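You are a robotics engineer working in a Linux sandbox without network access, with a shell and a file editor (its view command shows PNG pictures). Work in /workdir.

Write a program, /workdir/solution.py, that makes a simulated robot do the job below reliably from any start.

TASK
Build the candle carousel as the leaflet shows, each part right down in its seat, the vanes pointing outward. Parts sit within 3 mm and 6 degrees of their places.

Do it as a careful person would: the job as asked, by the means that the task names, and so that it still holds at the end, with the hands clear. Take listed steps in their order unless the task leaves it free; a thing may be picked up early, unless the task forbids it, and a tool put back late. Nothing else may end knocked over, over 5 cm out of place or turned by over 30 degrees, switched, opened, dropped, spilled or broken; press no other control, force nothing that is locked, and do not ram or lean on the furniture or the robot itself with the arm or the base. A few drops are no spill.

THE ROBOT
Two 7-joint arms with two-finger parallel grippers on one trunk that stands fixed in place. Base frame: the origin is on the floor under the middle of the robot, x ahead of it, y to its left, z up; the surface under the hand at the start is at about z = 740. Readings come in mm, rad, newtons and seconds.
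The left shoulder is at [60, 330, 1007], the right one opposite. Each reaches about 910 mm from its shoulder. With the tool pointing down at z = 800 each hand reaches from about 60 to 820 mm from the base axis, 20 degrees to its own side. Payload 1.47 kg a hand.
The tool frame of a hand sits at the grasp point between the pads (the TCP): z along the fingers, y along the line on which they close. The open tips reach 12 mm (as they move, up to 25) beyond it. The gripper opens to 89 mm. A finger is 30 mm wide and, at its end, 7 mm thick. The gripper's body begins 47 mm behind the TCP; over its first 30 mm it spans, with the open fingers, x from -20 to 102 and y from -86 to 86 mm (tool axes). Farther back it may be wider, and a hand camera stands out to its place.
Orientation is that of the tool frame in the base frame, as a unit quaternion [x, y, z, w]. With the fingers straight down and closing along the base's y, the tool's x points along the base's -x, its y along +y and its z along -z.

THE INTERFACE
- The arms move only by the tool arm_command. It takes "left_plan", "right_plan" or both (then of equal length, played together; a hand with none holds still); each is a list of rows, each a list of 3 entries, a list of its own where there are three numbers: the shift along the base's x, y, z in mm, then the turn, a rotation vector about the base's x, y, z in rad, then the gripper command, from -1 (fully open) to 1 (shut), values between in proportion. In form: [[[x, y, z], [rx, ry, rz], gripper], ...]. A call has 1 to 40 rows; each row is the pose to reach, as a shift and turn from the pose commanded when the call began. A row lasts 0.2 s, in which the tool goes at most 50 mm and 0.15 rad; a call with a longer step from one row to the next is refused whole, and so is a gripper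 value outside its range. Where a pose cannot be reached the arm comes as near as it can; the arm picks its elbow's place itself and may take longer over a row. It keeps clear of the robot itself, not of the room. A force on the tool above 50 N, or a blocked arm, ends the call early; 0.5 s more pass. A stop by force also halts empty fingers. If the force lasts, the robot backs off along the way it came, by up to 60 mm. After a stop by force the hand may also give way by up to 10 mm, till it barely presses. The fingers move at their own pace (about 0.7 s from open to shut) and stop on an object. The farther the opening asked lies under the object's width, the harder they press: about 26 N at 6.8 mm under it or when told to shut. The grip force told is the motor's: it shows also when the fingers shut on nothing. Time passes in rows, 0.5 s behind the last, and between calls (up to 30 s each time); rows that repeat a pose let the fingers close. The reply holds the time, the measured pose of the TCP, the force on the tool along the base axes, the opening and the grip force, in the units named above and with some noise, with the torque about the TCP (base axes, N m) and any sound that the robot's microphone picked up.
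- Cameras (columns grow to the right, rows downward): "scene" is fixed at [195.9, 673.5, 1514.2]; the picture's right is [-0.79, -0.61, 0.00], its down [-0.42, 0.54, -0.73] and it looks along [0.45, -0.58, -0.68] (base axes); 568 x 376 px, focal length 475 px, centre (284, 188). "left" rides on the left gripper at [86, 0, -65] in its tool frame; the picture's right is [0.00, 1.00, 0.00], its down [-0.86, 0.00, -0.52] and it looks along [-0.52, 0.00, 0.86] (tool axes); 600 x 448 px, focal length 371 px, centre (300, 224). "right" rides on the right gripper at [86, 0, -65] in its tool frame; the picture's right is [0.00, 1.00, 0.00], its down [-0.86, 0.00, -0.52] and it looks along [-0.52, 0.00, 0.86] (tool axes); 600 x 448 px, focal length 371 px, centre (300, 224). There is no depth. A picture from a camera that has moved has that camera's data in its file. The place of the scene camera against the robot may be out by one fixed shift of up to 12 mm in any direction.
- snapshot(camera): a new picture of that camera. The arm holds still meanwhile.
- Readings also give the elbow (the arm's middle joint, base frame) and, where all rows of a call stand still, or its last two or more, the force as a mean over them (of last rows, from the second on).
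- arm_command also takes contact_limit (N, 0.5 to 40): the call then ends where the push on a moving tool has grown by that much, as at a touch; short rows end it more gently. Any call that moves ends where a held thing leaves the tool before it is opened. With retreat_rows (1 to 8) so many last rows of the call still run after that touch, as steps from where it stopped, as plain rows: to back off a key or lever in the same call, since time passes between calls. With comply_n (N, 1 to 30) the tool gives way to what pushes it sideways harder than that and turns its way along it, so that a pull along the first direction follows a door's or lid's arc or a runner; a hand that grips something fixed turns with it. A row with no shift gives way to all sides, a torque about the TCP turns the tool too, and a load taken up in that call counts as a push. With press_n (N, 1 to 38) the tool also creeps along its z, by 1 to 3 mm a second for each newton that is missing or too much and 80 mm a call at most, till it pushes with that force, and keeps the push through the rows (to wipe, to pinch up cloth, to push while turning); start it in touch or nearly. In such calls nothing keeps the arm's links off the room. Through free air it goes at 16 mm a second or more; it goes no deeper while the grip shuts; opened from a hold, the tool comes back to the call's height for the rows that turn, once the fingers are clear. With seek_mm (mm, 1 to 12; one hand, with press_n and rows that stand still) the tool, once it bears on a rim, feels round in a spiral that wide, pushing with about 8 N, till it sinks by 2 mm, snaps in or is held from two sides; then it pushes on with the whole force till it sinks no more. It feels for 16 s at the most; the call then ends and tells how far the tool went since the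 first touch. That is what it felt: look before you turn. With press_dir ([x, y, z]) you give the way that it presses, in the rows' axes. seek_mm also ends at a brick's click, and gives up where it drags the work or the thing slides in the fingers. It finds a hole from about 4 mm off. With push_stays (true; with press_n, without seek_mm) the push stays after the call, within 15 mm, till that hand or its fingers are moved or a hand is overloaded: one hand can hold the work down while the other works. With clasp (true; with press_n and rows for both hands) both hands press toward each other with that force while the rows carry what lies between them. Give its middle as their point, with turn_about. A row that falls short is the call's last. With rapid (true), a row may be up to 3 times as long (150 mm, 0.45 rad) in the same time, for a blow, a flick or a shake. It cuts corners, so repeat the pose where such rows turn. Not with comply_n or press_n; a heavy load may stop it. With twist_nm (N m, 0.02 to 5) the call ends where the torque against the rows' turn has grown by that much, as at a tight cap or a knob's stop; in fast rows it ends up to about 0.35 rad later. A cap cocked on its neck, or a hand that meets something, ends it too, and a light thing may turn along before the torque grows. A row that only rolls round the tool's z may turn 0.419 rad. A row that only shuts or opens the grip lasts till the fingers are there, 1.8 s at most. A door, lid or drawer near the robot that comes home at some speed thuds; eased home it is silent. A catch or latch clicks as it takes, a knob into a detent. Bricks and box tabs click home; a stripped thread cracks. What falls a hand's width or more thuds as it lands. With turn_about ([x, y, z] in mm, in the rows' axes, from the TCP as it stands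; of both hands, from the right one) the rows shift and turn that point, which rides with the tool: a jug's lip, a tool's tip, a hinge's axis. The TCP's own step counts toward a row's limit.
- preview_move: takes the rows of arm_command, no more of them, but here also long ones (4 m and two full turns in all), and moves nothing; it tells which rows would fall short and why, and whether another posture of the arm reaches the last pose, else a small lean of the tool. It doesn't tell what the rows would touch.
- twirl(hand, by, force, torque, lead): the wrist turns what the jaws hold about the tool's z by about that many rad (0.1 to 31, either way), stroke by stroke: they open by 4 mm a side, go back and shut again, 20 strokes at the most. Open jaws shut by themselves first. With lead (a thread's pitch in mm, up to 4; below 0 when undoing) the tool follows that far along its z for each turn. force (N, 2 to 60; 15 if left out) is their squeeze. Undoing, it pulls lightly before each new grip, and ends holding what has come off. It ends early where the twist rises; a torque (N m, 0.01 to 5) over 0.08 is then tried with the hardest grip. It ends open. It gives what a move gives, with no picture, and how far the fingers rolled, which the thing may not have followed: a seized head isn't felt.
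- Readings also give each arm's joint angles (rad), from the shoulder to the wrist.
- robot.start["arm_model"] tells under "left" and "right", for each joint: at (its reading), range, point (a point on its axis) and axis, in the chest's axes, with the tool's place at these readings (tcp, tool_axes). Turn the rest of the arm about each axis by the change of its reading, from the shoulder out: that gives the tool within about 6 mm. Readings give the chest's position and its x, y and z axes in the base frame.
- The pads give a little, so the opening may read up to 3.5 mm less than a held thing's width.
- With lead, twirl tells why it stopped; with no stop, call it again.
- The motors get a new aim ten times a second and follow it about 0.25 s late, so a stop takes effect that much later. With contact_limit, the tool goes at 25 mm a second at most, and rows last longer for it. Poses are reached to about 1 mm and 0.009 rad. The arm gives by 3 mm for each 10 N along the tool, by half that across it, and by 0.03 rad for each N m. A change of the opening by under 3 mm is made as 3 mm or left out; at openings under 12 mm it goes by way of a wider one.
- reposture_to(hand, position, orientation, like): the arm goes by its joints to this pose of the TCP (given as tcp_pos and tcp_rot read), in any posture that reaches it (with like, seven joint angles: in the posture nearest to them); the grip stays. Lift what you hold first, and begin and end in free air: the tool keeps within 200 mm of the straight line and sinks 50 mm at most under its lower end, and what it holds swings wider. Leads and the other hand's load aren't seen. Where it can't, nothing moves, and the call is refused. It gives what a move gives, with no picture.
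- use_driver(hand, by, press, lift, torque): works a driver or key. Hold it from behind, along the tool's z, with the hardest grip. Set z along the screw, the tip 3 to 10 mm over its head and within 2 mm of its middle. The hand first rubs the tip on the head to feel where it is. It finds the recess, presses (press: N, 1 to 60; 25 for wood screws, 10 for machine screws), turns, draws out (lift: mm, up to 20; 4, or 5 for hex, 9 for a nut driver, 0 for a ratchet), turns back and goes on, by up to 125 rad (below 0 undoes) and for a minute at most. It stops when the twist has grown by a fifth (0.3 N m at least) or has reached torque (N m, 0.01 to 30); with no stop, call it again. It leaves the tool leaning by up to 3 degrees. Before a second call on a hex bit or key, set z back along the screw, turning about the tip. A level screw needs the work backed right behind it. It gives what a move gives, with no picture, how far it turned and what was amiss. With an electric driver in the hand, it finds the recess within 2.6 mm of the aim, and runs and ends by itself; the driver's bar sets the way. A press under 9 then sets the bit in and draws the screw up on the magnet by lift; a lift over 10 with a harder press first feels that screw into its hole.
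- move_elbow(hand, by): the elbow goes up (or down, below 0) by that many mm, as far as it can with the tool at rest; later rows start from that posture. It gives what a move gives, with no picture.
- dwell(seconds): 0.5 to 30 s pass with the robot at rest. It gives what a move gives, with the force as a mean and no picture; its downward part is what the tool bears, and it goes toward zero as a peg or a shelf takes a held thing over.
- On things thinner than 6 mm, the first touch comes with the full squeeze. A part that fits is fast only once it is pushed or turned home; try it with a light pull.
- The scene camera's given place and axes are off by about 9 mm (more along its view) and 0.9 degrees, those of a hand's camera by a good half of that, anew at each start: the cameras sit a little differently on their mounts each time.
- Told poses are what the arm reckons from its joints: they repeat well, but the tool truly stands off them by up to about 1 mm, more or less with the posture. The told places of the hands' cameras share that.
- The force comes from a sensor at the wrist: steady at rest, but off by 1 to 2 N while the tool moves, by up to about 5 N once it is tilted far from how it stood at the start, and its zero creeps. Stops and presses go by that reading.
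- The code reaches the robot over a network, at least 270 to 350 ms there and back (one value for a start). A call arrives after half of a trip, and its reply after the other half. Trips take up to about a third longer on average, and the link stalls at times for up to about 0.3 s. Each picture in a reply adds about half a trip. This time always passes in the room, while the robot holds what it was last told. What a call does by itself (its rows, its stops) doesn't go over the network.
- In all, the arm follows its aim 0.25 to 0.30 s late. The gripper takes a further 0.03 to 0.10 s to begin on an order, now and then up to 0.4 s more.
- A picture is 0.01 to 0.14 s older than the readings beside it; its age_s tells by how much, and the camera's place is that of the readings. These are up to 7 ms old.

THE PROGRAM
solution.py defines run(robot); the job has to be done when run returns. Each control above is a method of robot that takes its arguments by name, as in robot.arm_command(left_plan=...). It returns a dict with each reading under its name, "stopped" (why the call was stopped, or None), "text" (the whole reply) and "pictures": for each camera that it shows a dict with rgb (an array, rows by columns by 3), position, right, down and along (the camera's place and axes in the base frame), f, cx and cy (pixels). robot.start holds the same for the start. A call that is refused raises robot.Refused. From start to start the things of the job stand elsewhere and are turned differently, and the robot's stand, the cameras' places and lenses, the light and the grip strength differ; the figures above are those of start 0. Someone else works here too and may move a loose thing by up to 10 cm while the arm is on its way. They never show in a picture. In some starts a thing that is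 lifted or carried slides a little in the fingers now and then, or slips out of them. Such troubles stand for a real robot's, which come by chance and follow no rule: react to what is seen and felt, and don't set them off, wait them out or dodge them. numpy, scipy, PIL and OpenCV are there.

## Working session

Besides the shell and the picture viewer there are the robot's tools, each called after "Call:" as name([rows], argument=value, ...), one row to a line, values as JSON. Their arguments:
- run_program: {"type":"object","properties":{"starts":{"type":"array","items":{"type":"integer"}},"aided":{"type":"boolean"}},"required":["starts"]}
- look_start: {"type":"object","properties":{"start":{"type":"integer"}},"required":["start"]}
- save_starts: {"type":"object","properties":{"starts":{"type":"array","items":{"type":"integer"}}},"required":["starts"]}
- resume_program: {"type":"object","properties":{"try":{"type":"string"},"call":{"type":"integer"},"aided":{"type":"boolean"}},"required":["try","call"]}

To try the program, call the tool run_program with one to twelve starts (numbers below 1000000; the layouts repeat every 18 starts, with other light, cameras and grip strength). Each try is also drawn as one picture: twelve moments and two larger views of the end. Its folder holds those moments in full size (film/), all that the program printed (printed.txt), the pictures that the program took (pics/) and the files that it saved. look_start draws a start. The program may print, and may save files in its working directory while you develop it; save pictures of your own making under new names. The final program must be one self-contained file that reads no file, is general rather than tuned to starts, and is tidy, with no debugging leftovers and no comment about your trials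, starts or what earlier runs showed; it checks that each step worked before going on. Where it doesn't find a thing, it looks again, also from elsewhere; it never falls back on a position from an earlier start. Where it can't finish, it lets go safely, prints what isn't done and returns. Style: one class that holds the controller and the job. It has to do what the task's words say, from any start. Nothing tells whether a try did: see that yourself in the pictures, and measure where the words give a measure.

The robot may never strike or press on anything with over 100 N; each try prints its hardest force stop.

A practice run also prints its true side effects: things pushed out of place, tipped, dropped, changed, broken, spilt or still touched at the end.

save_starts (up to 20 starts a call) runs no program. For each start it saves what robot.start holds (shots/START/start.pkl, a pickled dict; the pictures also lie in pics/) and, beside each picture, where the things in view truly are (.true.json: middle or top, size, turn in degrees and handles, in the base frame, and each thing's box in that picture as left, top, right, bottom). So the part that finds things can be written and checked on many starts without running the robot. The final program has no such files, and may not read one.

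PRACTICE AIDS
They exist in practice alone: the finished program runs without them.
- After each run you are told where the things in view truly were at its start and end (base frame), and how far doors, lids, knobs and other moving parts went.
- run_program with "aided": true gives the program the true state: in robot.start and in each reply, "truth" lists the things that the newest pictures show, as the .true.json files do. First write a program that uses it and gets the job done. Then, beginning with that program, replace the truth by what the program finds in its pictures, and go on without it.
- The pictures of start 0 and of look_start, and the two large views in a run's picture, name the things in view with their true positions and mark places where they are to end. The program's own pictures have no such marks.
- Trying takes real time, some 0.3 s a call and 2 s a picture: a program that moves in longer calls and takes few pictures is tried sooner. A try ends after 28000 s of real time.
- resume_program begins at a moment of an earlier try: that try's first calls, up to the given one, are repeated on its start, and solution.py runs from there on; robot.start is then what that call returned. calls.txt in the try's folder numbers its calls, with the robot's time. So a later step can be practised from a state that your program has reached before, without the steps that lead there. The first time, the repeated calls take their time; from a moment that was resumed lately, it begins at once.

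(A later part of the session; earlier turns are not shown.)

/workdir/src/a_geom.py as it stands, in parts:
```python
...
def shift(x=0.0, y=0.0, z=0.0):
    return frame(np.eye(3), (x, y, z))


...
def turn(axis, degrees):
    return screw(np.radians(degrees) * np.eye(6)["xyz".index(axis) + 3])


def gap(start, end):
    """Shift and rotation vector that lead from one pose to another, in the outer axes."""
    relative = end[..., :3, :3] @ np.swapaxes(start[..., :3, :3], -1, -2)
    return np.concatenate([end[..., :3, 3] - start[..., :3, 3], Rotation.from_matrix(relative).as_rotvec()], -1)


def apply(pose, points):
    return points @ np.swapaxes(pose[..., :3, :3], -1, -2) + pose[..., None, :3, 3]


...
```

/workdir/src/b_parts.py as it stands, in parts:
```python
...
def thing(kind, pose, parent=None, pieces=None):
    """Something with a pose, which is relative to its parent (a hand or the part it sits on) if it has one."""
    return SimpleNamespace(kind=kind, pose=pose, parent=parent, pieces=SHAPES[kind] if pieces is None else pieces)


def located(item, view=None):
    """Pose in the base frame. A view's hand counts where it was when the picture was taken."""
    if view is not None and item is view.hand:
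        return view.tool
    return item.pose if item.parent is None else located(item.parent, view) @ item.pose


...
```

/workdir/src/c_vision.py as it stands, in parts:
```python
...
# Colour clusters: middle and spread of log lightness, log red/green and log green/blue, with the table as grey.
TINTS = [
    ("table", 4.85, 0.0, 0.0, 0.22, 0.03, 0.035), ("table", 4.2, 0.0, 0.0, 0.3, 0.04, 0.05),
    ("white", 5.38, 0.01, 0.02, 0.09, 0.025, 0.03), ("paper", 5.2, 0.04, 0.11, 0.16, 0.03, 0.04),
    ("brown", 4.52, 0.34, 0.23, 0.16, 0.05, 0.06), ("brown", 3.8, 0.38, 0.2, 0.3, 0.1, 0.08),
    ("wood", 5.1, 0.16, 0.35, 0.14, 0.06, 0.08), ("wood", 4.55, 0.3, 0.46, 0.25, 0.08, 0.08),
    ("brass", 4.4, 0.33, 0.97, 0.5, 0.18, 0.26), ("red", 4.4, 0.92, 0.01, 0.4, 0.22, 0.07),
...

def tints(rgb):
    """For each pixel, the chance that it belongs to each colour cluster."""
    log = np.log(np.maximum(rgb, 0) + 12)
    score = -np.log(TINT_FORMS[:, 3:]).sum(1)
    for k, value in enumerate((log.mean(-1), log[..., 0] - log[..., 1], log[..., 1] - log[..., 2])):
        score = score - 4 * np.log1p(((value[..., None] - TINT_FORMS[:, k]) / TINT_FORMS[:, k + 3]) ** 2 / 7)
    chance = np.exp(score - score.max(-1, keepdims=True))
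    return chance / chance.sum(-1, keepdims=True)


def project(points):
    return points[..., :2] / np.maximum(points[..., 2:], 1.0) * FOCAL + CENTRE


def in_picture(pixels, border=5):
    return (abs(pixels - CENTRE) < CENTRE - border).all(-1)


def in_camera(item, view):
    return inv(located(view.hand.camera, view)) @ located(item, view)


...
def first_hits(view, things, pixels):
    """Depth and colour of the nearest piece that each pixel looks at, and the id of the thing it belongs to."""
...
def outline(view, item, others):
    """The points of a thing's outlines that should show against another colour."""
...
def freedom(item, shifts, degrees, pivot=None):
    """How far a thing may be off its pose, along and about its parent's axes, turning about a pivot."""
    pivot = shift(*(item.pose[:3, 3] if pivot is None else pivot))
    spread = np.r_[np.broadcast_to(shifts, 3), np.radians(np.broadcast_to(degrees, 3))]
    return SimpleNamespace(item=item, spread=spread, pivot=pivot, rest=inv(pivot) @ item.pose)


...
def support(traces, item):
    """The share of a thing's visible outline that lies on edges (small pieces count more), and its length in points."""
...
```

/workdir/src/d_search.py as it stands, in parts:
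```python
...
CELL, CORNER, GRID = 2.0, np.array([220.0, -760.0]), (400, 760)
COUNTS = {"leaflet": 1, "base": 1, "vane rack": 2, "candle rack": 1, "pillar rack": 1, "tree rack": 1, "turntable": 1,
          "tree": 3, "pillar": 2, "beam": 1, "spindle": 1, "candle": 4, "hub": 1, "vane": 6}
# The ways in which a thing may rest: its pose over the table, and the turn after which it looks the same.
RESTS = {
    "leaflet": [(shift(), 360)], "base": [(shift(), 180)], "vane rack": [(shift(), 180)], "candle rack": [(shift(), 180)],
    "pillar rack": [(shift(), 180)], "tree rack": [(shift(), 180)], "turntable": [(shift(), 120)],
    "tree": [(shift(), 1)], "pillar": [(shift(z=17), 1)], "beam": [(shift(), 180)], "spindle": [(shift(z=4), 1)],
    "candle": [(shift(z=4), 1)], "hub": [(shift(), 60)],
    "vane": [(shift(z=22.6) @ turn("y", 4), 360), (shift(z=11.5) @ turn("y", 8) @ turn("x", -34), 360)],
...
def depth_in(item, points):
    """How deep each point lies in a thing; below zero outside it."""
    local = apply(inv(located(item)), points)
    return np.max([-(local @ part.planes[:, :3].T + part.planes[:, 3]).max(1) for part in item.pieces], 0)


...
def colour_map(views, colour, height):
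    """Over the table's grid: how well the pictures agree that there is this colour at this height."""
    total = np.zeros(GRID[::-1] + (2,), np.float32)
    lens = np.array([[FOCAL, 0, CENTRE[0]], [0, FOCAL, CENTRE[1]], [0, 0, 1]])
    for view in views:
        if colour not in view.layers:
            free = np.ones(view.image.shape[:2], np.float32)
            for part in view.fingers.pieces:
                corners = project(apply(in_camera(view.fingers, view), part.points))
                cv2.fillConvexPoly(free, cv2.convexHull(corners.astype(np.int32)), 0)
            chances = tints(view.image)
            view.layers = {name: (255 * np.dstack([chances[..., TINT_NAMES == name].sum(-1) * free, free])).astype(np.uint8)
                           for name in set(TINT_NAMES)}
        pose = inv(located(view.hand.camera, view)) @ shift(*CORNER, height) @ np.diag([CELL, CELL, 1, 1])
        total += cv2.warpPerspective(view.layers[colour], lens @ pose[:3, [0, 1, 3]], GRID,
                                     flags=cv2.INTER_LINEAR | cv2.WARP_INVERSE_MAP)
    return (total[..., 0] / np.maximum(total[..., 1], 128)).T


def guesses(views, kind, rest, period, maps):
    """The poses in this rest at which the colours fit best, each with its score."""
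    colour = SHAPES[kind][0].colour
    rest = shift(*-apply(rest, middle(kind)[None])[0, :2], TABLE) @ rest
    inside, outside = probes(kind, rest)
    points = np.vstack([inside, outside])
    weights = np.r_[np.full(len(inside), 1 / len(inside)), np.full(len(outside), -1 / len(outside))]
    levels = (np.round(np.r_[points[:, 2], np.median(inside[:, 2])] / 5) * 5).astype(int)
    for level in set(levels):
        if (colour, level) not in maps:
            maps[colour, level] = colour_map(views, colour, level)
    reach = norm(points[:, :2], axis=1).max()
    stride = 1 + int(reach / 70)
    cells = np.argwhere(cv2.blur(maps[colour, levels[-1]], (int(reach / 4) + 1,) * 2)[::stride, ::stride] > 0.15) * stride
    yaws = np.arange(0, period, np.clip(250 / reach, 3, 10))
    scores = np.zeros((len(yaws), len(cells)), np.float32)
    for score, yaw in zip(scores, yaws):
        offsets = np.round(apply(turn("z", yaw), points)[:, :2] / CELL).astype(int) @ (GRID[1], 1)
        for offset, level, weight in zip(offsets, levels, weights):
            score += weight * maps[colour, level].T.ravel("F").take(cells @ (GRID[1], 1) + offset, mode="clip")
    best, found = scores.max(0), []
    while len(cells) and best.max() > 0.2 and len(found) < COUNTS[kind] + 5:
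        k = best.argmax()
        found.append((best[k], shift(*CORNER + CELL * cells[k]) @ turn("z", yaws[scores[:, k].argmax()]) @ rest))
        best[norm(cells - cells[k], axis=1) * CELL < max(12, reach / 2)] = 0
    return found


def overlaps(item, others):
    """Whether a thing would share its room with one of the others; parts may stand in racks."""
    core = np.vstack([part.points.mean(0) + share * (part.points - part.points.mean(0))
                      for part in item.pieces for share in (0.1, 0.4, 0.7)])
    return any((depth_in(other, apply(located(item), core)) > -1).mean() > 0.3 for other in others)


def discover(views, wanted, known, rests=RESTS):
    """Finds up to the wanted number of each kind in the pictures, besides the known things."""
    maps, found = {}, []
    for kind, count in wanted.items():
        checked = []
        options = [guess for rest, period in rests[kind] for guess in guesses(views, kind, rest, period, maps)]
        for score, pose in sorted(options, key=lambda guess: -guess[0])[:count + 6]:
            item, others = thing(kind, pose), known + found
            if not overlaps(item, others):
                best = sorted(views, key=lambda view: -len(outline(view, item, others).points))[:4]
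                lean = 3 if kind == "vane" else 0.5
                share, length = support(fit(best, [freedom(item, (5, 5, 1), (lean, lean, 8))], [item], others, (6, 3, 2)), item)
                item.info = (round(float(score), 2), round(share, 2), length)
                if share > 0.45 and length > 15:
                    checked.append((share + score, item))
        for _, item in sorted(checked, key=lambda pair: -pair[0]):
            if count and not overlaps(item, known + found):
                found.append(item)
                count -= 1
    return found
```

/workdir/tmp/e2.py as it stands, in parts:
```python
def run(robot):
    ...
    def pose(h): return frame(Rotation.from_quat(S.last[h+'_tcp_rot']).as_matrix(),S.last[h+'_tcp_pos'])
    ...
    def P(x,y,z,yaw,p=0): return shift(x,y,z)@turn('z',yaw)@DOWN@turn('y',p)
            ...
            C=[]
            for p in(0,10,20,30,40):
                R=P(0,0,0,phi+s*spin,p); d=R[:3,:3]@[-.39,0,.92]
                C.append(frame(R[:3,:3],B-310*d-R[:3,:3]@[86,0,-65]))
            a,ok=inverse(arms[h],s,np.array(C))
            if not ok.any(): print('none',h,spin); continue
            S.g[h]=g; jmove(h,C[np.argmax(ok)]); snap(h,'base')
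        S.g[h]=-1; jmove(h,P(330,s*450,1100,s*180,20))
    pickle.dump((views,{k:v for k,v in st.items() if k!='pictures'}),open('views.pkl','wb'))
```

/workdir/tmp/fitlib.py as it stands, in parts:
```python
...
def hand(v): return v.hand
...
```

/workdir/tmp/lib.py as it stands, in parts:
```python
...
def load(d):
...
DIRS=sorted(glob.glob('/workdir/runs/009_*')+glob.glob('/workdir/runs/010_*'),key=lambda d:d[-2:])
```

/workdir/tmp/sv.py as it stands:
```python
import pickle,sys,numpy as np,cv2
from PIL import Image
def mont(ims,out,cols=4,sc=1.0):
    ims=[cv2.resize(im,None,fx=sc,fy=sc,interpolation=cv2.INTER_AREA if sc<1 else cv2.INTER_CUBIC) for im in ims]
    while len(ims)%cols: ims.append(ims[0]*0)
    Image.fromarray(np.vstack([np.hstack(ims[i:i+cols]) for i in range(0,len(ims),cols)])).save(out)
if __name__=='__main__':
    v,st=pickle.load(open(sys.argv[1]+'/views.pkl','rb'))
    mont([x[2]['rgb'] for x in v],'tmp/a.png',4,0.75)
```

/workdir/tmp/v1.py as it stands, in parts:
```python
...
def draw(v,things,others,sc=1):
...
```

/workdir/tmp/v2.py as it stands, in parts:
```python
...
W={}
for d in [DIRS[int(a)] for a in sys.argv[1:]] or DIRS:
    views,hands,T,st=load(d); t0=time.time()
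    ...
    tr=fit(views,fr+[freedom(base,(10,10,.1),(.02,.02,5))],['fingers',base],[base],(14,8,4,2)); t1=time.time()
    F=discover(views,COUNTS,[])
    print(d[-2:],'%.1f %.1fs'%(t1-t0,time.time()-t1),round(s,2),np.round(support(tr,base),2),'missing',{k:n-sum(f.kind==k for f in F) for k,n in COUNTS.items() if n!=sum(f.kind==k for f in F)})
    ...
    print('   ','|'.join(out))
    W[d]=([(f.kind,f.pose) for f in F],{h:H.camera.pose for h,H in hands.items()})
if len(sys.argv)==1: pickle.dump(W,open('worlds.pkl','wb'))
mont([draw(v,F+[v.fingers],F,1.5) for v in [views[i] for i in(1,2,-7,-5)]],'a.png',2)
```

View /workdir/tmp/a.png

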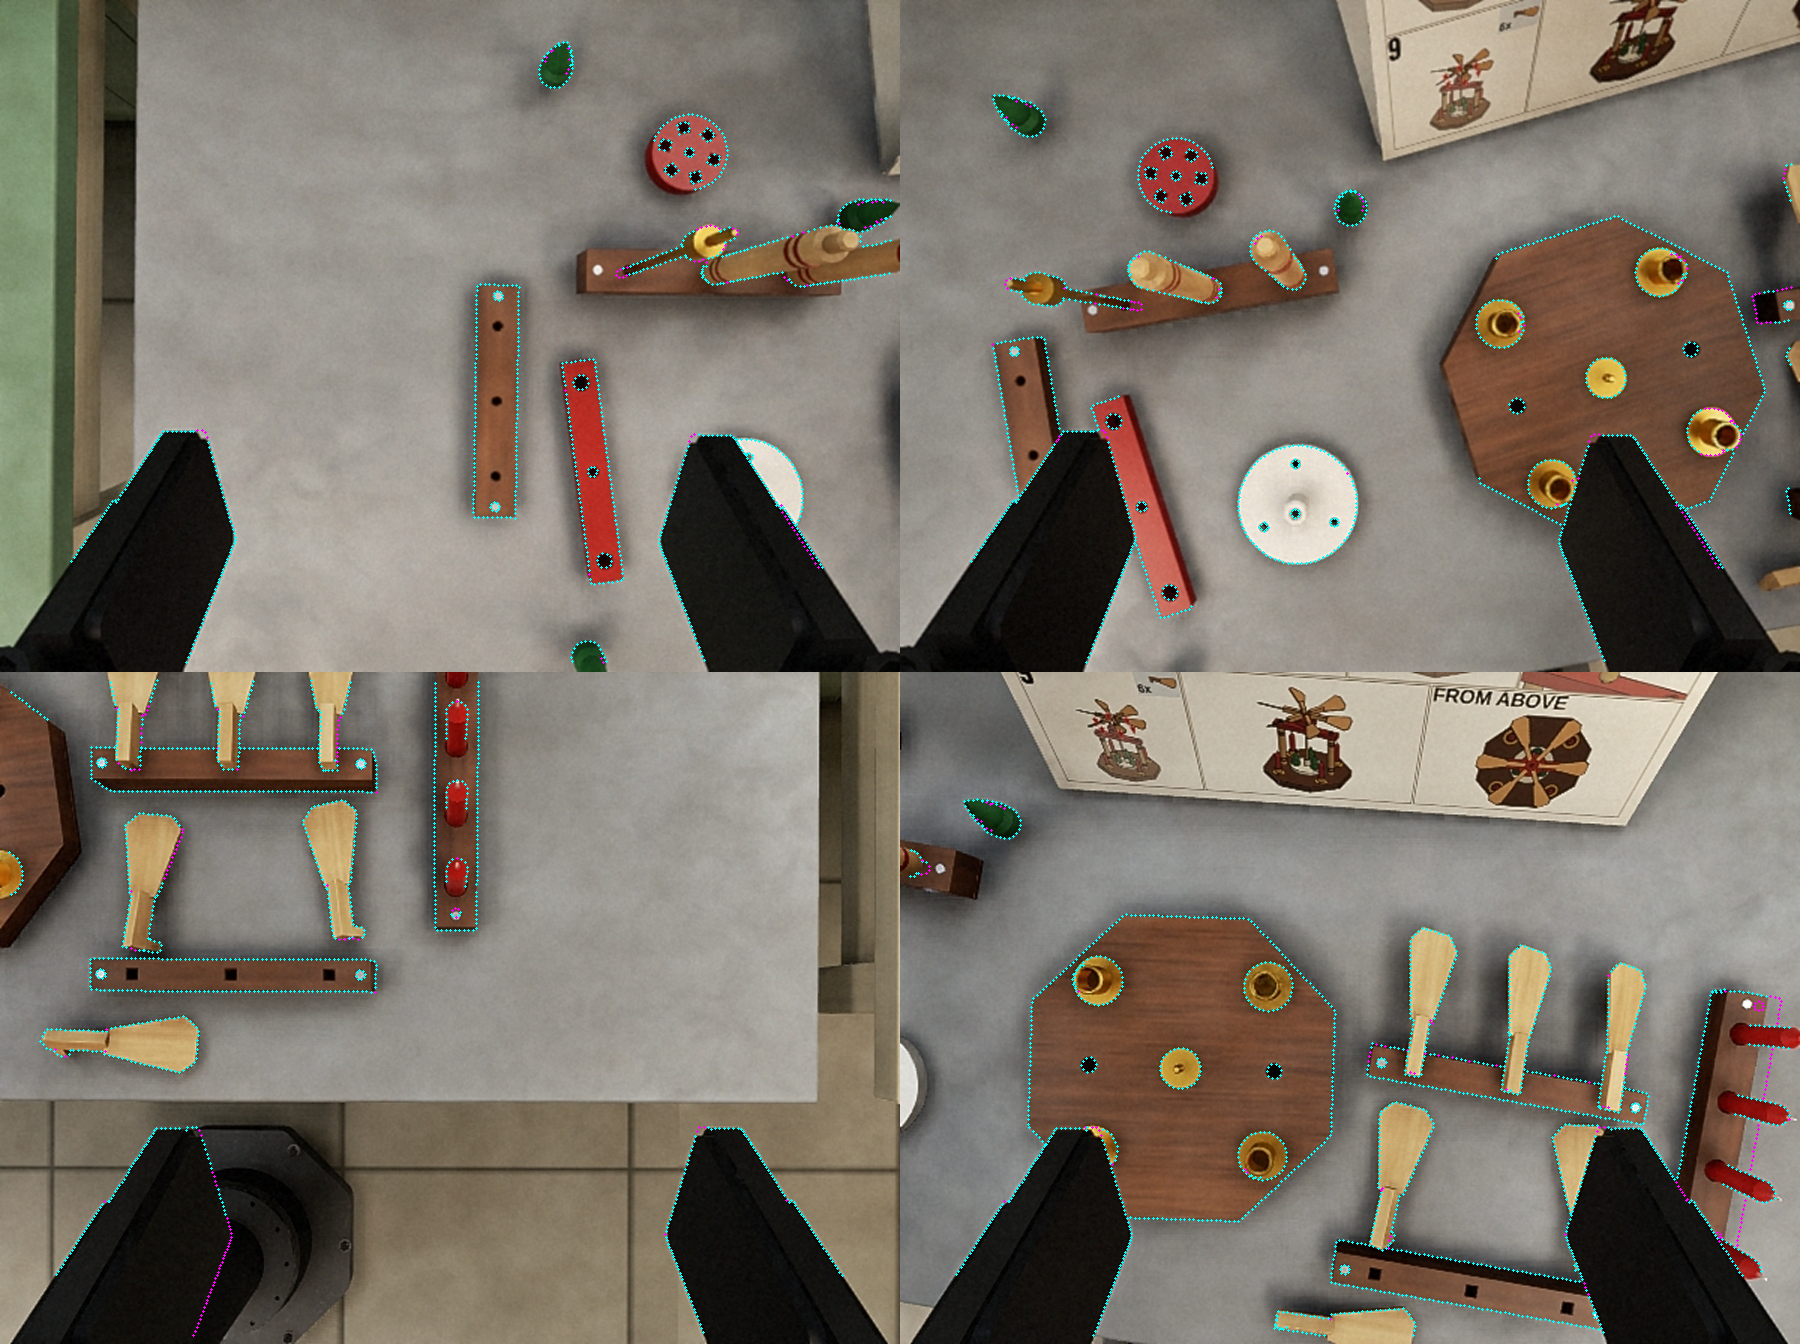

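```bash
cd /workdir; python - <<'E'
import re
s=open('src/d_search.py').read()
i=s.index('def discover')
s=s[:i]+'''def best_views(views, item):
    """The views that show most of a thing's outline."""
    showing = [view for view in views if in_picture(project(apply(in_camera(item, view), item.pieces[0].points))).any()]
    return sorted(showing, key=lambda view: -len(outline(view, item, []).points))[:4]


def discover(views, wanted, known, rests=RESTS):
    """Finds up to the wanted number of each kind in the pictures, besides the known things."""
    maps, checked, found = {}, [], []
    for kind, count in wanted.items():
        options = [guess for rest, period in rests[kind] for guess in guesses(views, kind, rest, period, maps)]
        options = [(score, thing(kind, pose)) for score, pose in sorted(options, key=lambda guess: -guess[0])]
        for score, item in [option for option in options if not overlaps(option[1], known)][:count + 5]:
            lean = 3 if kind == "vane" else 0.5
            traces = fit(best_views(views, item), [freedom(item, (5, 5, 1), (lean, lean, 8))], [item], known, (6, 3, 2))
            share, length = support(traces, item)
            item.info = (round(float(score), 2), round(share, 2), length)
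            if share > 0.45 and length > 15:
                checked.append((2 * share + score, item))
    for _, item in sorted(checked, key=lambda pair: -pair[0]):
        if sum(other.kind == item.kind for other in found) < wanted[item.kind] and not overlaps(item, known + found):
            found.append(item)
    return found
'''
s=s.replace('''            score += weight * maps[colour, level].T.ravel("F").take(cells @ (GRID[1], 1) + offset, mode="clip")''','''            score += weight * maps[colour, level].take(index + offset, mode="clip")''')
s=s.replace('''    scores = np.zeros((len(yaws), len(cells)), np.float32)
''','''    scores, index = np.zeros((len(yaws), len(cells)), np.float32), cells @ (GRID[1], 1)
''')
s=s.replace("return (total[..., 0] / np.maximum(total[..., 1], 128)).T","return (total[..., 0] / np.maximum(total[..., 1], 128)).T.copy()")
s=s.replace('''COUNTS = {"leaflet": 1, "base": 1, "vane rack": 2, "candle rack": 1, "pillar rack": 1, "tree rack": 1, "turntable": 1,
          "tree": 3, "pillar": 2, "beam": 1, "spindle": 1, "candle": 4, "hub": 1, "vane": 6}''','''FIXTURES = {"leaflet": 1, "vane rack": 2, "candle rack": 1, "pillar rack": 1, "tree rack": 1}
PARTS = {"turntable": 1, "tree": 3, "pillar": 2, "beam": 1, "spindle": 1, "candle": 4, "hub": 1, "vane": 6}''')
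s=s.replace("len(found) < COUNTS[kind] + 5","len(found) < 12")
open('src/d_search.py','w').write(s)
s=open('tmp/v2.py').read()
s=s.replace("F=discover(views,COUNTS,[])","COUNTS={'base':1,**FIXTURES,**PARTS}; F=discover(views,{'base':1},[]); F+=discover(views,FIXTURES,F); F+=discover(views,PARTS,F)")
s=s.replace("[DIRS[int(a)] for a in sys.argv[1:]] or DIRS","[DIRS[int(a)] for a in sys.argv[1:]]").replace("if len(sys.argv)==1: pickle.dump(W,open('worlds.pkl','wb'))\n","").replace("    W[d]=(","    pickle.dump((").replace("for h,H in hands.items()})","for h,H in hands.items()}),open('w%s.pkl'%d[-2:],'wb'))")
open('tmp/v2.py','w').write(s)
E
cd tmp; export OMP_NUM_THREADS=1 OPENBLAS_NUM_THREADS=1; (python v2.py 0 1 2 3 4 5 6 7 > o1.txt & python v2.py 8 9 10 11 12 13 14 > o2.txt; wait); cat o1.txt o2.txt | grep -v '|'; python - <<'E'
import pickle,glob,numpy as np
for f in sorted(glob.glob('w??.pkl'))[:8]:
    F,_=pickle.load(open(f,'rb')); print(f,[(k[:3],*np.round(T[:3,3]-[0,0,740]).astype(int).tolist(),round(np.degrees(np.arctan2(T[1,0],T[0,0])))) for k,T in F if 'rack' in k or k=='leaflet'])
E
```

```text
36 2.9 11.9s 0.88 [   0.8 3375. ] missing {'pillar': 2}
37 2.9 12.6s 0.81 [   0.85 4764.  ] missing {'leaflet': 1}
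38 3.1 13.9s 0.77 [   0.75 4304.  ] missing {'leaflet': 1, 'pillar': 2}
39 3.0 14.5s 0.75 [   0.77 4450.  ] missing {'leaflet': 1, 'pillar': 2}
40 3.0 12.8s 0.78 [   0.74 4717.  ] missing {'pillar': 2}
41 2.6 12.8s 0.75 [   0.74 4652.  ] missing {'pillar': 2}
42 3.1 12.6s 0.76 [   0.7 4544. ] missing {}
43 3.0 9.7s 0.83 [   0.85 4475.  ] missing {'leaflet': 1}
44 3.3 13.0s 0.81 [   0.73 4557.  ] missing {'leaflet': 1}
45 2.5 10.4s 0.78 [   0.87 4197.  ] missing {'leaflet': 1, 'pillar': 2}
46 3.1 13.4s 0.79 [   0.72 4390.  ] missing {'pillar': 2}
49 2.9 13.3s 0.8 [   0.7 4316. ] missing {'pillar': 2}
51 2.2 8.6s 0.87 [   0.85 4374.  ] missing {'leaflet': 1, 'pillar': 2}
52 2.1 10.0s 0.86 [   0.84 4371.  ] missing {}
53 3.1 11.0s 0.77 [   0.84 4670.  ] missing {'leaflet': 1, 'pillar': 2}
w36.pkl [('tre', 578, 335, -1, 0), ('van', 593, -315, -1, 90), ('van', 442, -315, 0, 90), ('pil', 673, 185, -2, 90), ('can', 583, -474, 1, -180), ('lea', 810, -6, 4, -1)]
w37.pkl [('tre', 579, 335, -1, 0), ('van', 593, -315, 0, 90), ('can', 583, -475, 0, 180), ('van', 443, -315, -1, 90), ('pil', 598, -474, 1, 180)]
w38.pkl [('tre', 528, 435, 0, 0), ('van', 393, -215, 0, 90), ('van', 543, -215, 0, 90), ('pil', 623, 285, 0, 90), ('can', 533, -375, 1, -180)]
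w39.pkl [('van', 493, -265, -1, 90), ('tre', 628, 385, 0, 0), ('can', 634, -425, 0, 180), ('van', 643, -265, 0, 90), ('pil', 723, 234, 0, 90)]
w40.pkl [('van', 393, -165, 1, 90), ('van', 543, -165, 0, 90), ('tre', 528, 486, 0, 0), ('pil', 623, 335, -1, 90), ('can', 533, -325, 2, -180), ('lea', 570, -660, 0, 90)]
w41.pkl [('tre', 628, 384, 0, 0), ('van', 492, -265, 0, 90), ('can', 633, -425, 1, -180), ('van', 643, -265, 0, 90), ('pil', 722, 234, 0, 90), ('lea', 400, 568, -1, 180)]
w42.pkl [('tre', 627, 384, -1, 0), ('van', 643, -265, -1, 90), ('van', 493, -265, -1, 90), ('can', 633, -425, 1, -180), ('pil', 647, -425, 0, -180), ('lea', 400, 502, 0, 180)]
w43.pkl [('tre', 578, 435, -1, 0), ('van', 593, -215, 0, 90), ('van', 443, -215, 0, 90), ('can', 583, -375, 1, -180), ('pil', 583, 434, 0, 0)]
```

```bash
cd /workdir/tmp; cat > c3.py <<'E'
from lib import *
data={}; px=np.stack(np.meshgrid(np.arange(0,600,2.),np.arange(0,448,2.)),-1).reshape(-1,2)
for d in DIRS[int(sys.argv[1])::2]:
    views,hands,T,st=load(d); F,M=pickle.load(open('w%s.pkl'%d[-2:],'rb'))
    for h in hands: hands[h].camera.pose=M[h]
    F=[thing(k,p) for k,p in F if k not in('leaflet','pillar','pillar rack')]; P=[t for t in T if t.kind=='pillar']
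    pr=thing('pillar rack',shift(P[0].pose[0,3],max(p.pose[1,3] for p in P),740)@turn('z',90)); F+=P+[pr]
    best=(0,None)
    for dx in(140,165):
      for y in(-30,30):
        L=thing('leaflet',shift(pr.pose[0,3]+dx,pr.pose[1,3]-200+y,740))
        s=support(fit(best_views(views,L),[freedom(L,(30,30,.5),(.1,.1,8))],[L],[],(40,20,10,4,2)),L)
        if s[0]>best[0]: best=(s[0],L)
    L=best[1]; F.append(L); print(d[-2:],round(best[0],2),gap(shift(*pr.pose[:3,3]),L.pose)[[0,1,5]]*[1,1,57],flush=True)
    pickle.dump(([(f.kind,f.pose) for f in F],M),open('w%s.pkl'%d[-2:],'wb'))
    for v in views:
        dep,col,own=first_hits(v,F+[v.fingers],px); C=located(v.hand.camera,v); ray=np.c_[(px-CENTRE)/FOCAL,np.ones(len(px))]@C[:3,:3].T
        X=C[:3,3]+ray*((740-C[2,3])/ray[:,2])[:,None]; x0=pr.pose[0,3]
        col=col.astype('U16'); e=col==''
        col[e&(X[:,0]>x0-260)&(X[:,0]<x0+130)&(abs(X[:,1]-pr.pose[1,3]+230)<500)]='table'; col[e&(X[:,0]<x0-380)]='floor'
        for f in F:
            if f.kind in('pillar','spindle','candle'): m=own==id(f); col[m]=np.char.add(col[m],'_'+f.kind)
        col=col.reshape(224,300); im=v.image[::2,::2]
        for c in set(col.ravel())-{''}:
            m=cv2.erode((col==c).astype(np.uint8),np.ones((5,5) if c in('table','black','floor','paper') else (2,2) if c=='brass_spindle' else (3,3)))>0
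            x=im[m]; data.setdefault(c,[]).append(x[np.random.permutation(len(x))[:400]])
pickle.dump({c:np.vstack(x) for c,x in data.items()},open('col%s.pkl'%sys.argv[1],'wb'))
E
export OMP_NUM_THREADS=1 OPENBLAS_NUM_THREADS=1; python c3.py 0 & python c3.py 1; wait
cat > c4.py <<'E'
import pickle,numpy as np,cv2
from PIL import Image
A,B=[pickle.load(open(f'col{i}.pkl','rb')) for i in(0,1)]; D={c:np.vstack([A[c],B[c]]) for c in A}
cols={'table':(128,128,128),'floor':(0,200,255),'paper':(255,0,255),'white':(255,255,255),'brown':(150,80,30),'wood':(255,200,120),'wood_pillar':(0,90,255),'brass':(255,255,0),'brass_spindle':(150,170,0),'red':(255,0,0),'red_candle':(255,120,120),'green':(0,255,0),'dark':(0,130,130)}
im=np.zeros((600,1800,3),np.uint8)
for rep in range(5):
  for c,k in cols.items():
    x=np.log(D[c][np.random.randint(len(D[c]),size=600)]+12); L,a,b=x.mean(1),x[:,0]-x[:,1],x[:,1]-x[:,2]
    A_=(a+.3)/1.7*600; B_=(b+.2)/1.9*600; L_=(L-2.7)/3*600
    for o,(u,v) in enumerate(((A_,B_),(A_,L_),(B_,L_))):
        m=(u>0)&(u<599)&(v>1)&(v<599); im[(599-v[m]).astype(int),(o*600+u[m]).astype(int)]=k
Image.fromarray(im).save('a.png')
E
python c4.py
```

```text
36 0.74 [ 138.39 -200.01   -0.9 ]
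37 0.65 [ 141.14 -244.7    -7.29]
38 0.67 [ 144.93 -198.63    3.79]
39 0.16 [ 178.7  -229.99    8.86]
40 0.76 [ 152.22 -155.83   -3.02]
41 0.45 [ 124.69 -221.14   -0.3 ]
42 0.74 [ 121.06 -232.72    0.7 ]
43 0.46 [ 126.38 -201.17    2.51]
44 0.62 [ 133.34 -182.81    1.71]
45 0.55 [ 149.96 -229.56   -0.42]
46 0.25 [ 132.5  -218.31    1.87]
49 0.84 [ 150.99 -244.65    2.85]
51 0.56 [ 156.75 -200.03    0.66]
52 0.53 [ 140.31 -231.71   -2.63]
53 0.64 [ 148.92 -269.75    4.66]
```

View /workdir/tmp/a.png

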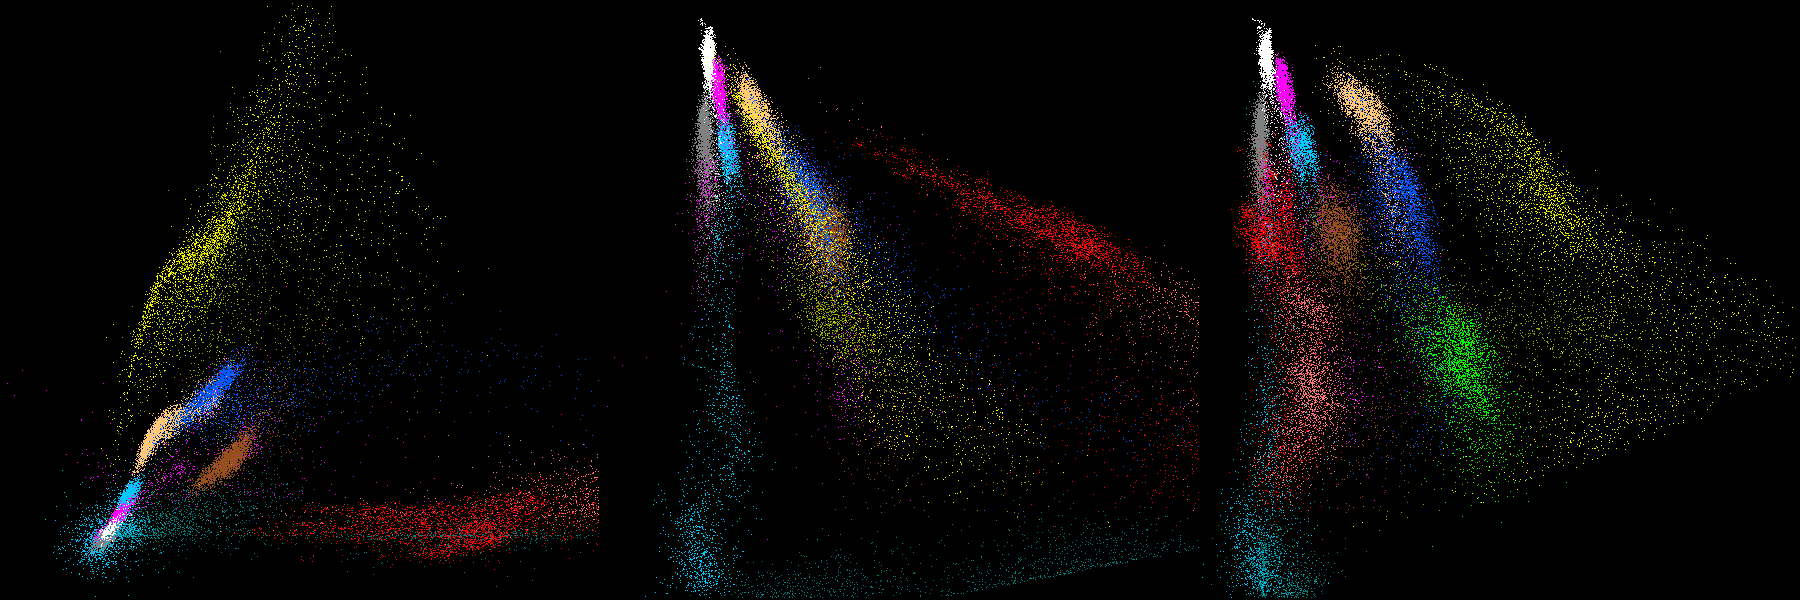

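```bash
cd /workdir/tmp; cat > c5.py <<'E'
import pickle,numpy as np
A,B=[pickle.load(open(f'col{i}.pkl','rb')) for i in(0,1)]; D={c:np.vstack([A[c],B[c]]) for c in A}
def F(*cs):
    x=np.log(np.vstack([D[c][np.random.randint(len(D[c]),size=6000)] for c in cs])+12); return np.c_[x.mean(1),x[:,0]-x[:,1],x[:,1]-x[:,2]]
sets={'table':(F('table'),2,lambda L,a,b:(abs(a)<.1)&(abs(b)<.1)&(L>3.7)),'floor':(F('floor'),2,lambda L,a,b:(b>.1)&(L>3.9)),'paper':(F('paper'),2,lambda L,a,b:(L>4.95)&(b>.06)&(b<.22)&(a<.1)),
'white':(F('white'),1,lambda L,a,b:L>5.1),'brown':(F('brown'),3,lambda L,a,b:(a>.15)&(b<.5)&(a<.7)),'wood':(F('wood','wood_pillar'),4,lambda L,a,b:(a<.5)&(b>.2)&(L>4.0)&(b>a)),
'brass':(F('brass','brass','brass_spindle'),5,lambda L,a,b:(b>.45)&(b>a+.15)),'red':(F('red','red_candle'),4,lambda L,a,b:a>.3),'green':(F('green'),2,lambda L,a,b:a<-.2),'dark':(F('black','dark'),2,lambda L,a,b:L<3.5)}
rows=[]
for c,(X,k,f) in sets.items():
    X=X[f(*X.T)]; o=np.argsort(X[:,0]); mu=np.array([X[i].mean(0) for i in np.array_split(o,k)]); sd=np.tile(X.std(0),(k,1))
    for it in range(30):
        s=-.5*(((X[:,None]-mu)/sd)**2).sum(-1)-np.log(sd).sum(1); r=np.exp(s-s.max(1,keepdims=True)); r/=r.sum(1,keepdims=True)
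        mu=r.T@X/r.sum(0)[:,None]; sd=np.sqrt((r[...,None]*(X[:,None]-mu)**2).sum(0)/r.sum(0)[:,None]+np.array([.06,.02,.025])**2)
    print(f'    "{c}": [',', '.join(str(tuple(np.r_[m,s].round(2).tolist())) for m,s in zip(mu,sd)),'],',r.mean(0).round(2))
E
python c5.py
cat > v3.py <<'E'
from lib import *
from v1 import draw
ims=[]
for i in (3,10,5):
    d=DIRS[i]; views,hands,T,st=load(d); F,M=pickle.load(open('w%s.pkl'%d[-2:],'rb'))
    for h in hands: hands[h].camera.pose=M[h]
    L=[thing(k,p) for k,p in F if k=='leaflet']
    ims+=[draw(views[j],L,[]) for j in(2,-5,-3)]
mont(ims,'a.png',3,0.9)
E
python v3.py
```

```text
    "table": [ (4.83, 0.0, -0.0, 0.24, 0.03, 0.03), (5.02, -0.0, -0.01, 0.11, 0.02, 0.03) ], [0.41 0.59]
    "floor": [ (4.85, 0.07, 0.14, 0.19, 0.02, 0.03), (4.95, 0.06, 0.13, 0.09, 0.02, 0.03) ], [0.4 0.6]
    "paper": [ (5.2, 0.04, 0.08, 0.11, 0.02, 0.03), (5.22, 0.04, 0.08, 0.1, 0.02, 0.03) ], [0.49 0.51]
    "white": [ (5.4, 0.01, 0.01, 0.11, 0.02, 0.03) ], [1.]
    "brown": [ (3.71, 0.45, 0.33, 0.35, 0.07, 0.09), (4.48, 0.37, 0.26, 0.13, 0.03, 0.04), (4.56, 0.32, 0.21, 0.13, 0.04, 0.04) ], [0.11 0.48 0.41]
    "wood": [ (4.53, 0.34, 0.48, 0.16, 0.04, 0.05), (4.76, 0.27, 0.42, 0.13, 0.04, 0.05), (5.04, 0.18, 0.36, 0.11, 0.03, 0.04), (5.2, 0.12, 0.29, 0.09, 0.03, 0.04) ], [0.22 0.26 0.23 0.3 ]
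    "brass": [ (3.72, 0.6, 1.14, 0.2, 0.12, 0.23), (4.13, 0.45, 1.2, 0.2, 0.07, 0.23), (4.36, 0.34, 0.92, 0.22, 0.05, 0.17), (4.73, 0.26, 0.87, 0.13, 0.04, 0.08), (5.02, 0.15, 0.69, 0.15, 0.05, 0.11) ], [0.15 0.19 0.24 0.23 0.19]
    "red": [ (3.57, 1.56, 0.11, 0.21, 0.23, 0.07), (3.94, 1.5, 0.15, 0.21, 0.14, 0.05), (4.42, 1.07, 0.04, 0.14, 0.09, 0.06), (4.68, 0.79, 0.03, 0.16, 0.15, 0.05) ], [0.27 0.29 0.26 0.19]
    "green": [ (3.74, -0.76, 0.67, 0.21, 0.06, 0.07), (3.97, -0.66, 0.57, 0.16, 0.09, 0.07) ], [0.54 0.46]
    "dark": [ (2.64, 0.16, 0.04, 0.12, 0.12, 0.06), (3.1, 0.37, 0.04, 0.24, 0.46, 0.07) ], [0.4 0.6]
```

View /workdir/tmp/a.png

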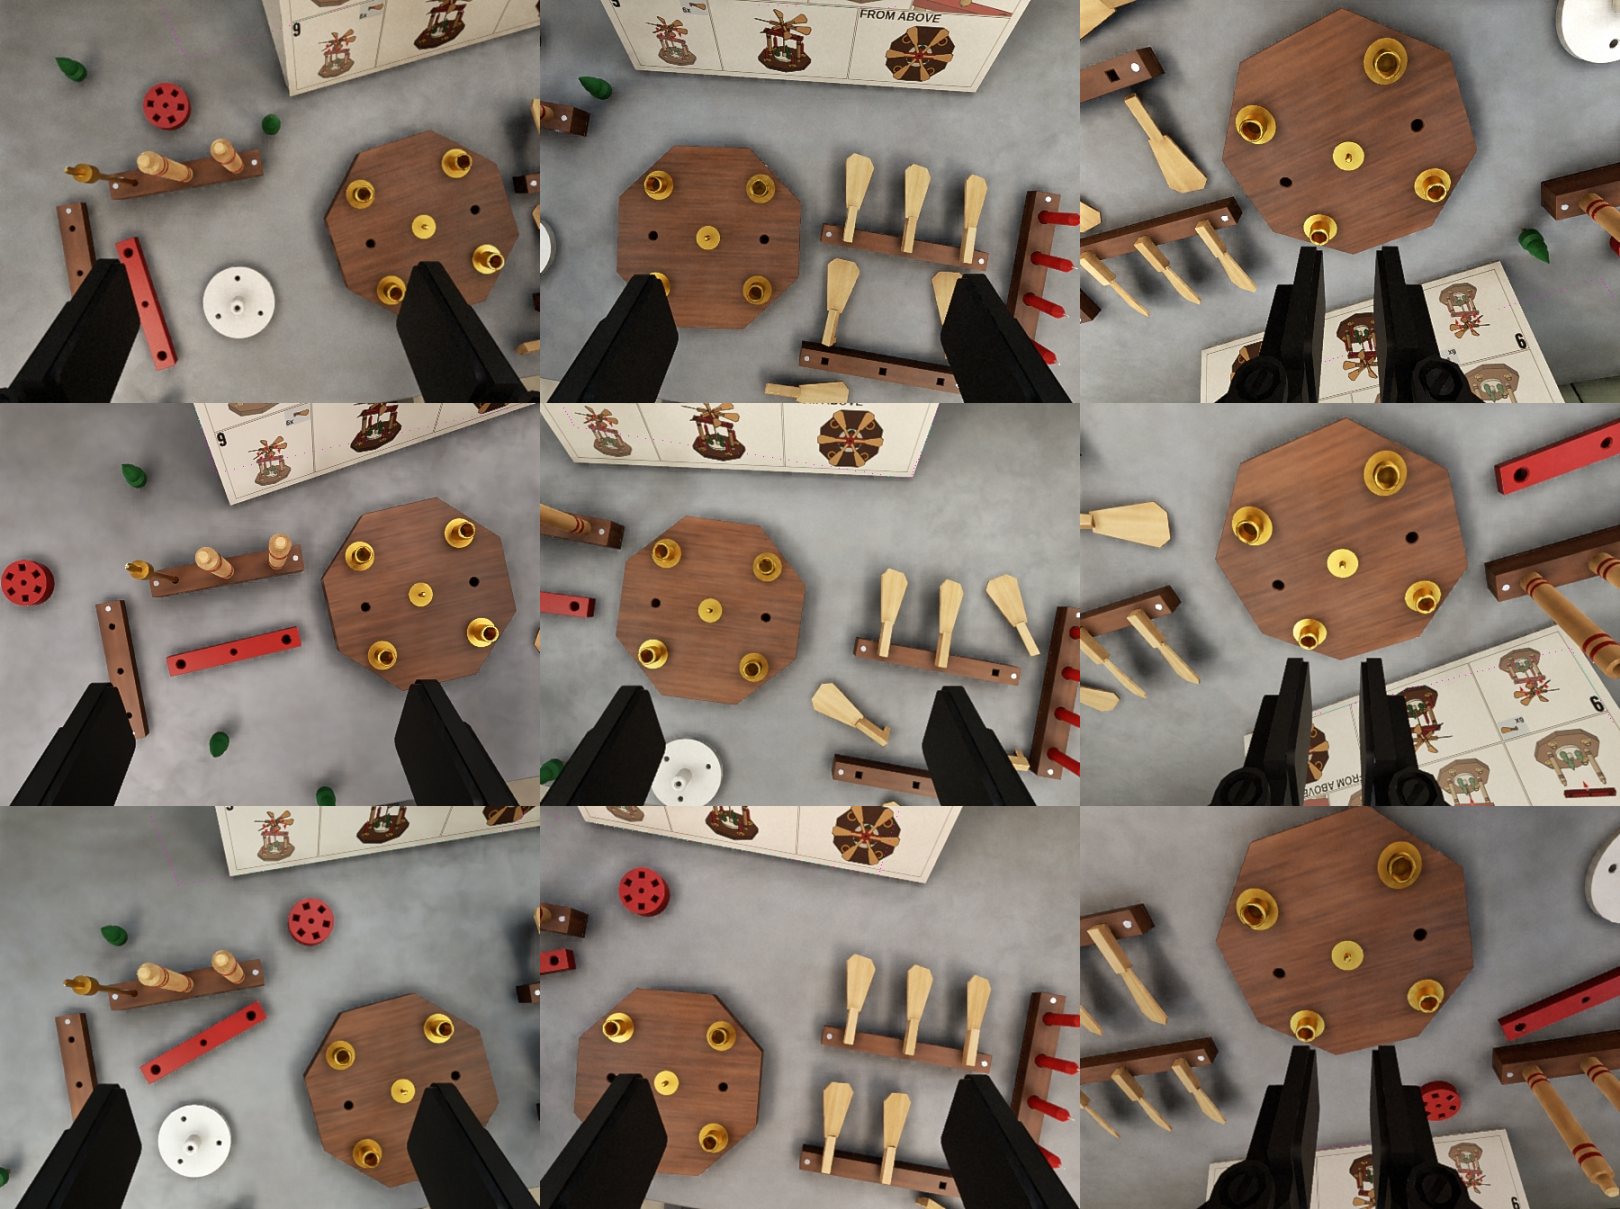

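```bash
cd /workdir; python - <<'E'
s=open('src/c_vision.py').read()
i=s.index('TINTS = ['); j=s.index('def tints')
s=s[:i]+'''TINTS = {
    "table": [(4.95, 0.0, 0.0, 0.17, 0.025, 0.03), (4.35, 0.0, 0.0, 0.3, 0.04, 0.045)],
    "white": [(5.4, 0.01, 0.01, 0.11, 0.025, 0.03)],
    "paper": [(5.2, 0.04, 0.085, 0.12, 0.025, 0.03), (4.92, 0.06, 0.13, 0.14, 0.025, 0.035)],
    "brown": [(3.71, 0.45, 0.31, 0.35, 0.08, 0.09), (4.48, 0.37, 0.26, 0.15, 0.04, 0.05), (4.62, 0.3, 0.2, 0.16, 0.05, 0.04)],
    "wood": [(4.45, 0.35, 0.49, 0.22, 0.05, 0.06), (4.76, 0.27, 0.42, 0.13, 0.04, 0.05),
             (5.04, 0.18, 0.36, 0.11, 0.035, 0.045), (5.23, 0.11, 0.28, 0.11, 0.035, 0.05)],
    "brass": [(3.72, 0.55, 1.1, 0.25, 0.13, 0.26), (4.25, 0.39, 1.03, 0.25, 0.08, 0.24),
              (4.73, 0.26, 0.87, 0.14, 0.05, 0.1), (5.1, 0.12, 0.64, 0.16, 0.06, 0.12)],
    "red": [(3.75, 1.5, 0.13, 0.3, 0.22, 0.07), (4.42, 1.07, 0.04, 0.16, 0.12, 0.06), (4.72, 0.72, 0.03, 0.2, 0.17, 0.05)],
    "green": [(3.85, -0.68, 0.6, 0.25, 0.14, 0.12)],
    "dark": [(2.9, 0.2, 0.04, 0.3, 0.3, 0.08)],
}
TINT_NAMES = np.array([name for name, clusters in TINTS.items() for _ in clusters])
TINT_FORMS = np.vstack(list(TINTS.values())).astype(np.float32)


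'''+s[j:]
open('src/c_vision.py','w').write(s)
s=open('src/d_search.py').read()
s=s.replace('"leaflet": [(shift(), 360)]','"leaflet": [(turn("z", -45), 90)]')
s=s.replace('''    core = np.vstack([part.points.mean(0) + share * (part.points - part.points.mean(0))
                      for part in item.pieces for share in (0.1, 0.4, 0.7)])
    return any((depth_in(other, apply(located(item), core)) > -1).mean() > 0.3 for other in others)''','''    points = item.pieces[0].points
    core = apply(located(item), np.vstack([points.mean(0) + share * (points - points.mean(0)) for share in (0.1, 0.4, 0.7)]))
    return any((depth_in(other, core) > -1).mean() > 0.3 for other in others)''')
open('src/d_search.py','w').write(s)
E
cd tmp; cat > r2.sh <<'E'
export OMP_NUM_THREADS=1 OPENBLAS_NUM_THREADS=1; (python v2.py 0 1 2 3 4 5 6 7 > o1.txt & python v2.py 8 9 10 11 12 13 14 > o2.txt; wait); cat o1.txt o2.txt | grep -v '|'
python - <<'F'
import re,numpy as np
D={}
for l in open('o1.txt').readlines()+open('o2.txt').readlines():
    if '|' in l:
        for p in l.strip().split('|'):
            m=re.match(r'(.*?) ([\d.]+) ([\d.]+)(?: e([\d.]+))?$',p); D.setdefault(m[1],[]).append([float(m[2]),float(m[3]),float(m[4] or 0)])
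for k,v in D.items(): v=np.array(v); print(k,'score',v[:,0].min(),'share',v[:,1].min(),np.median(v[:,1]),'err',v[:,2].max(),np.median(v[:,2]))
F
E
bash r2.sh
```

```text
36 3.7 11.5s 0.9 [   0.9 3375. ] missing {}
37 3.3 11.2s 0.85 [   0.92 4765.  ] missing {'spindle': 1}
38 4.0 13.9s 0.79 [   0.82 4302.  ] missing {'spindle': 1}
39 3.9 13.4s 0.8 [   0.83 4450.  ] missing {'leaflet': 1, 'spindle': 1}
40 3.2 10.7s 0.8 [   0.81 4717.  ] missing {'spindle': 1}
41 2.8 10.4s 0.78 [   0.79 4653.  ] missing {'leaflet': 1}
42 2.8 8.7s 0.79 [   0.78 4542.  ] missing {'leaflet': 1, 'pillar rack': 1}
43 2.7 8.3s 0.87 [   0.92 4475.  ] missing {'pillar rack': 1}
44 4.0 11.4s 0.83 [   0.81 4557.  ] missing {'pillar rack': 1}
45 3.0 11.7s 0.82 [   0.92 4199.  ] missing {'spindle': 1}
46 3.9 13.7s 0.82 [   0.8 4390. ] missing {'spindle': 1}
49 3.7 12.4s 0.83 [   0.81 4317.  ] missing {'leaflet': 1, 'spindle': 1}
51 2.7 11.2s 0.9 [   0.94 4374.  ] missing {'leaflet': 1, 'spindle': 1}
52 2.7 11.5s 0.9 [   0.93 4371.  ] missing {'leaflet': 1, 'spindle': 1}
53 2.7 12.5s 0.82 [   0.91 4669.  ] missing {'spindle': 1}
base score 0.85 share 0.9 0.92 err 2.0 1.0
leaflet score 0.36 share 0.46 0.72 err 0.0 0.0
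vane rack score 0.66 share 0.8 0.84 err 0.0 0.0
candle ra score 0.71 share 0.65 0.74 err 0.0 0.0
pillar ra score 0.59 share 0.58 0.8200000000000001 err 0.0 0.0
tree rack score 0.83 share 0.87 0.98 err 0.0 0.0
turntable score 0.85 share 0.92 0.99 err 1.4 0.7
tree score 0.61 share 0.7 0.8 err 1.5 0.9
pillar score 0.29 share 0.63 0.76 err 1.9 0.7
beam score 0.72 share 0.94 0.99 err 1.8 1.2
spindle score 0.31 share 0.59 0.62 err 2.2 0.6
candle score 0.54 share 0.7 0.92 err 2.6 0.9
hub score 0.6 share 0.83 0.98 err 2.6 1.0
vane score 0.62 share 0.83 0.87 err 1.5 1.0
```

```bash
cd /workdir/tmp; cat > v4.py <<'E'
from lib import *
from v1 import draw
ims=[]
for i,kind in ((1,'spindle'),(3,'leaflet'),(6,'pillar rack'),(12,'leaflet')):
    d=DIRS[i]; views,hands,T,st=load(d); F,M=pickle.load(open('w%s.pkl'%d[-2:],'rb'))
    for h in hands: hands[h].camera.pose=M[h]
    known=[thing(k,p) for k,p in F if k=='base' or (kind=='spindle' and k in FIXTURES)]; best=None
    for s,p in guesses(views,kind,*RESTS[kind][0],{})[:4]:
        it=thing(kind,p); bv=best_views(views,it); tr=fit(bv,[freedom(it,(5,5,1),(.5,.5,8))],[it],known,(6,3,2))
        print(kind,round(s,2),p[:3,3],round(np.degrees(np.arctan2(p[1,0],p[0,0]))),it.pose[:3,3],np.round(support(tr,it),2))
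        if best is None or kind=='pillar rack' and it.pose[1,3]>100 and it.pose[0,3]>700: best=(it,bv)
    ims+=[draw(v,[best[0]],known,1.5)[:,:] for v in best[1][:2]]
mont(ims,'a.png',4,0.55)
E
python v4.py
```

```text
spindle 0.6 [674. 242. 744.] 0 [673.52 244.06 743.32] [  0.66 210.  ]
spindle 0.27 [674. 230. 744.] 0 [673.28 234.91 745.08] [  0.27 214.  ]
leaflet 0.48 [230.91 360.   740.  ] 0 [229.54 365.71 740.04] [  0.05 139.  ]
leaflet 0.41 [ 294.91 -128.    740.  ] 0 [ 298.76 -131.54  740.59] [  0.03 296.  ]
leaflet 0.4 [294.91 120.   740.  ] 0 [289.28 118.45 739.86] [  0.1 298. ]
leaflet 0.39 [ 230.91 -368.    740.  ] 0 [ 231.6  -363.09  739.98] [  0.04 140.  ]
pillar rack 0.77 [632. 384. 740.] 0 [632.27 385.82 737.65] [  0.46 512.  ]
pillar rack 0.74 [ 652. -424.  740.] 177 [ 646.71 -424.79  740.29] [  0.6 471. ]
pillar rack 0.67 [ 644. -252.  740.] 90 [ 647.37 -255.44  738.79] [  0.3 590. ]
pillar rack 0.66 [ 836. -716.  740.] 177 [ 842.9  -713.34  739.97] [  0.36 123.  ]
leaflet 0.5 [ 230.91 -368.    740.  ] 0 [ 230.22 -366.71  740.02] [  0.05 141.  ]
leaflet 0.43 [230.91 360.   740.  ] 0 [228.97 364.2  740.05] [  0.04 130.  ]
leaflet 0.38 [247.86 219.94 740.  ] 9 [250.29 226.27 739.76] [  0.03 206.  ]
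leaflet 0.36 [223.02 563.97 740.  ] 3 [223.02 563.97 740.  ] [ 0. 96.]
```

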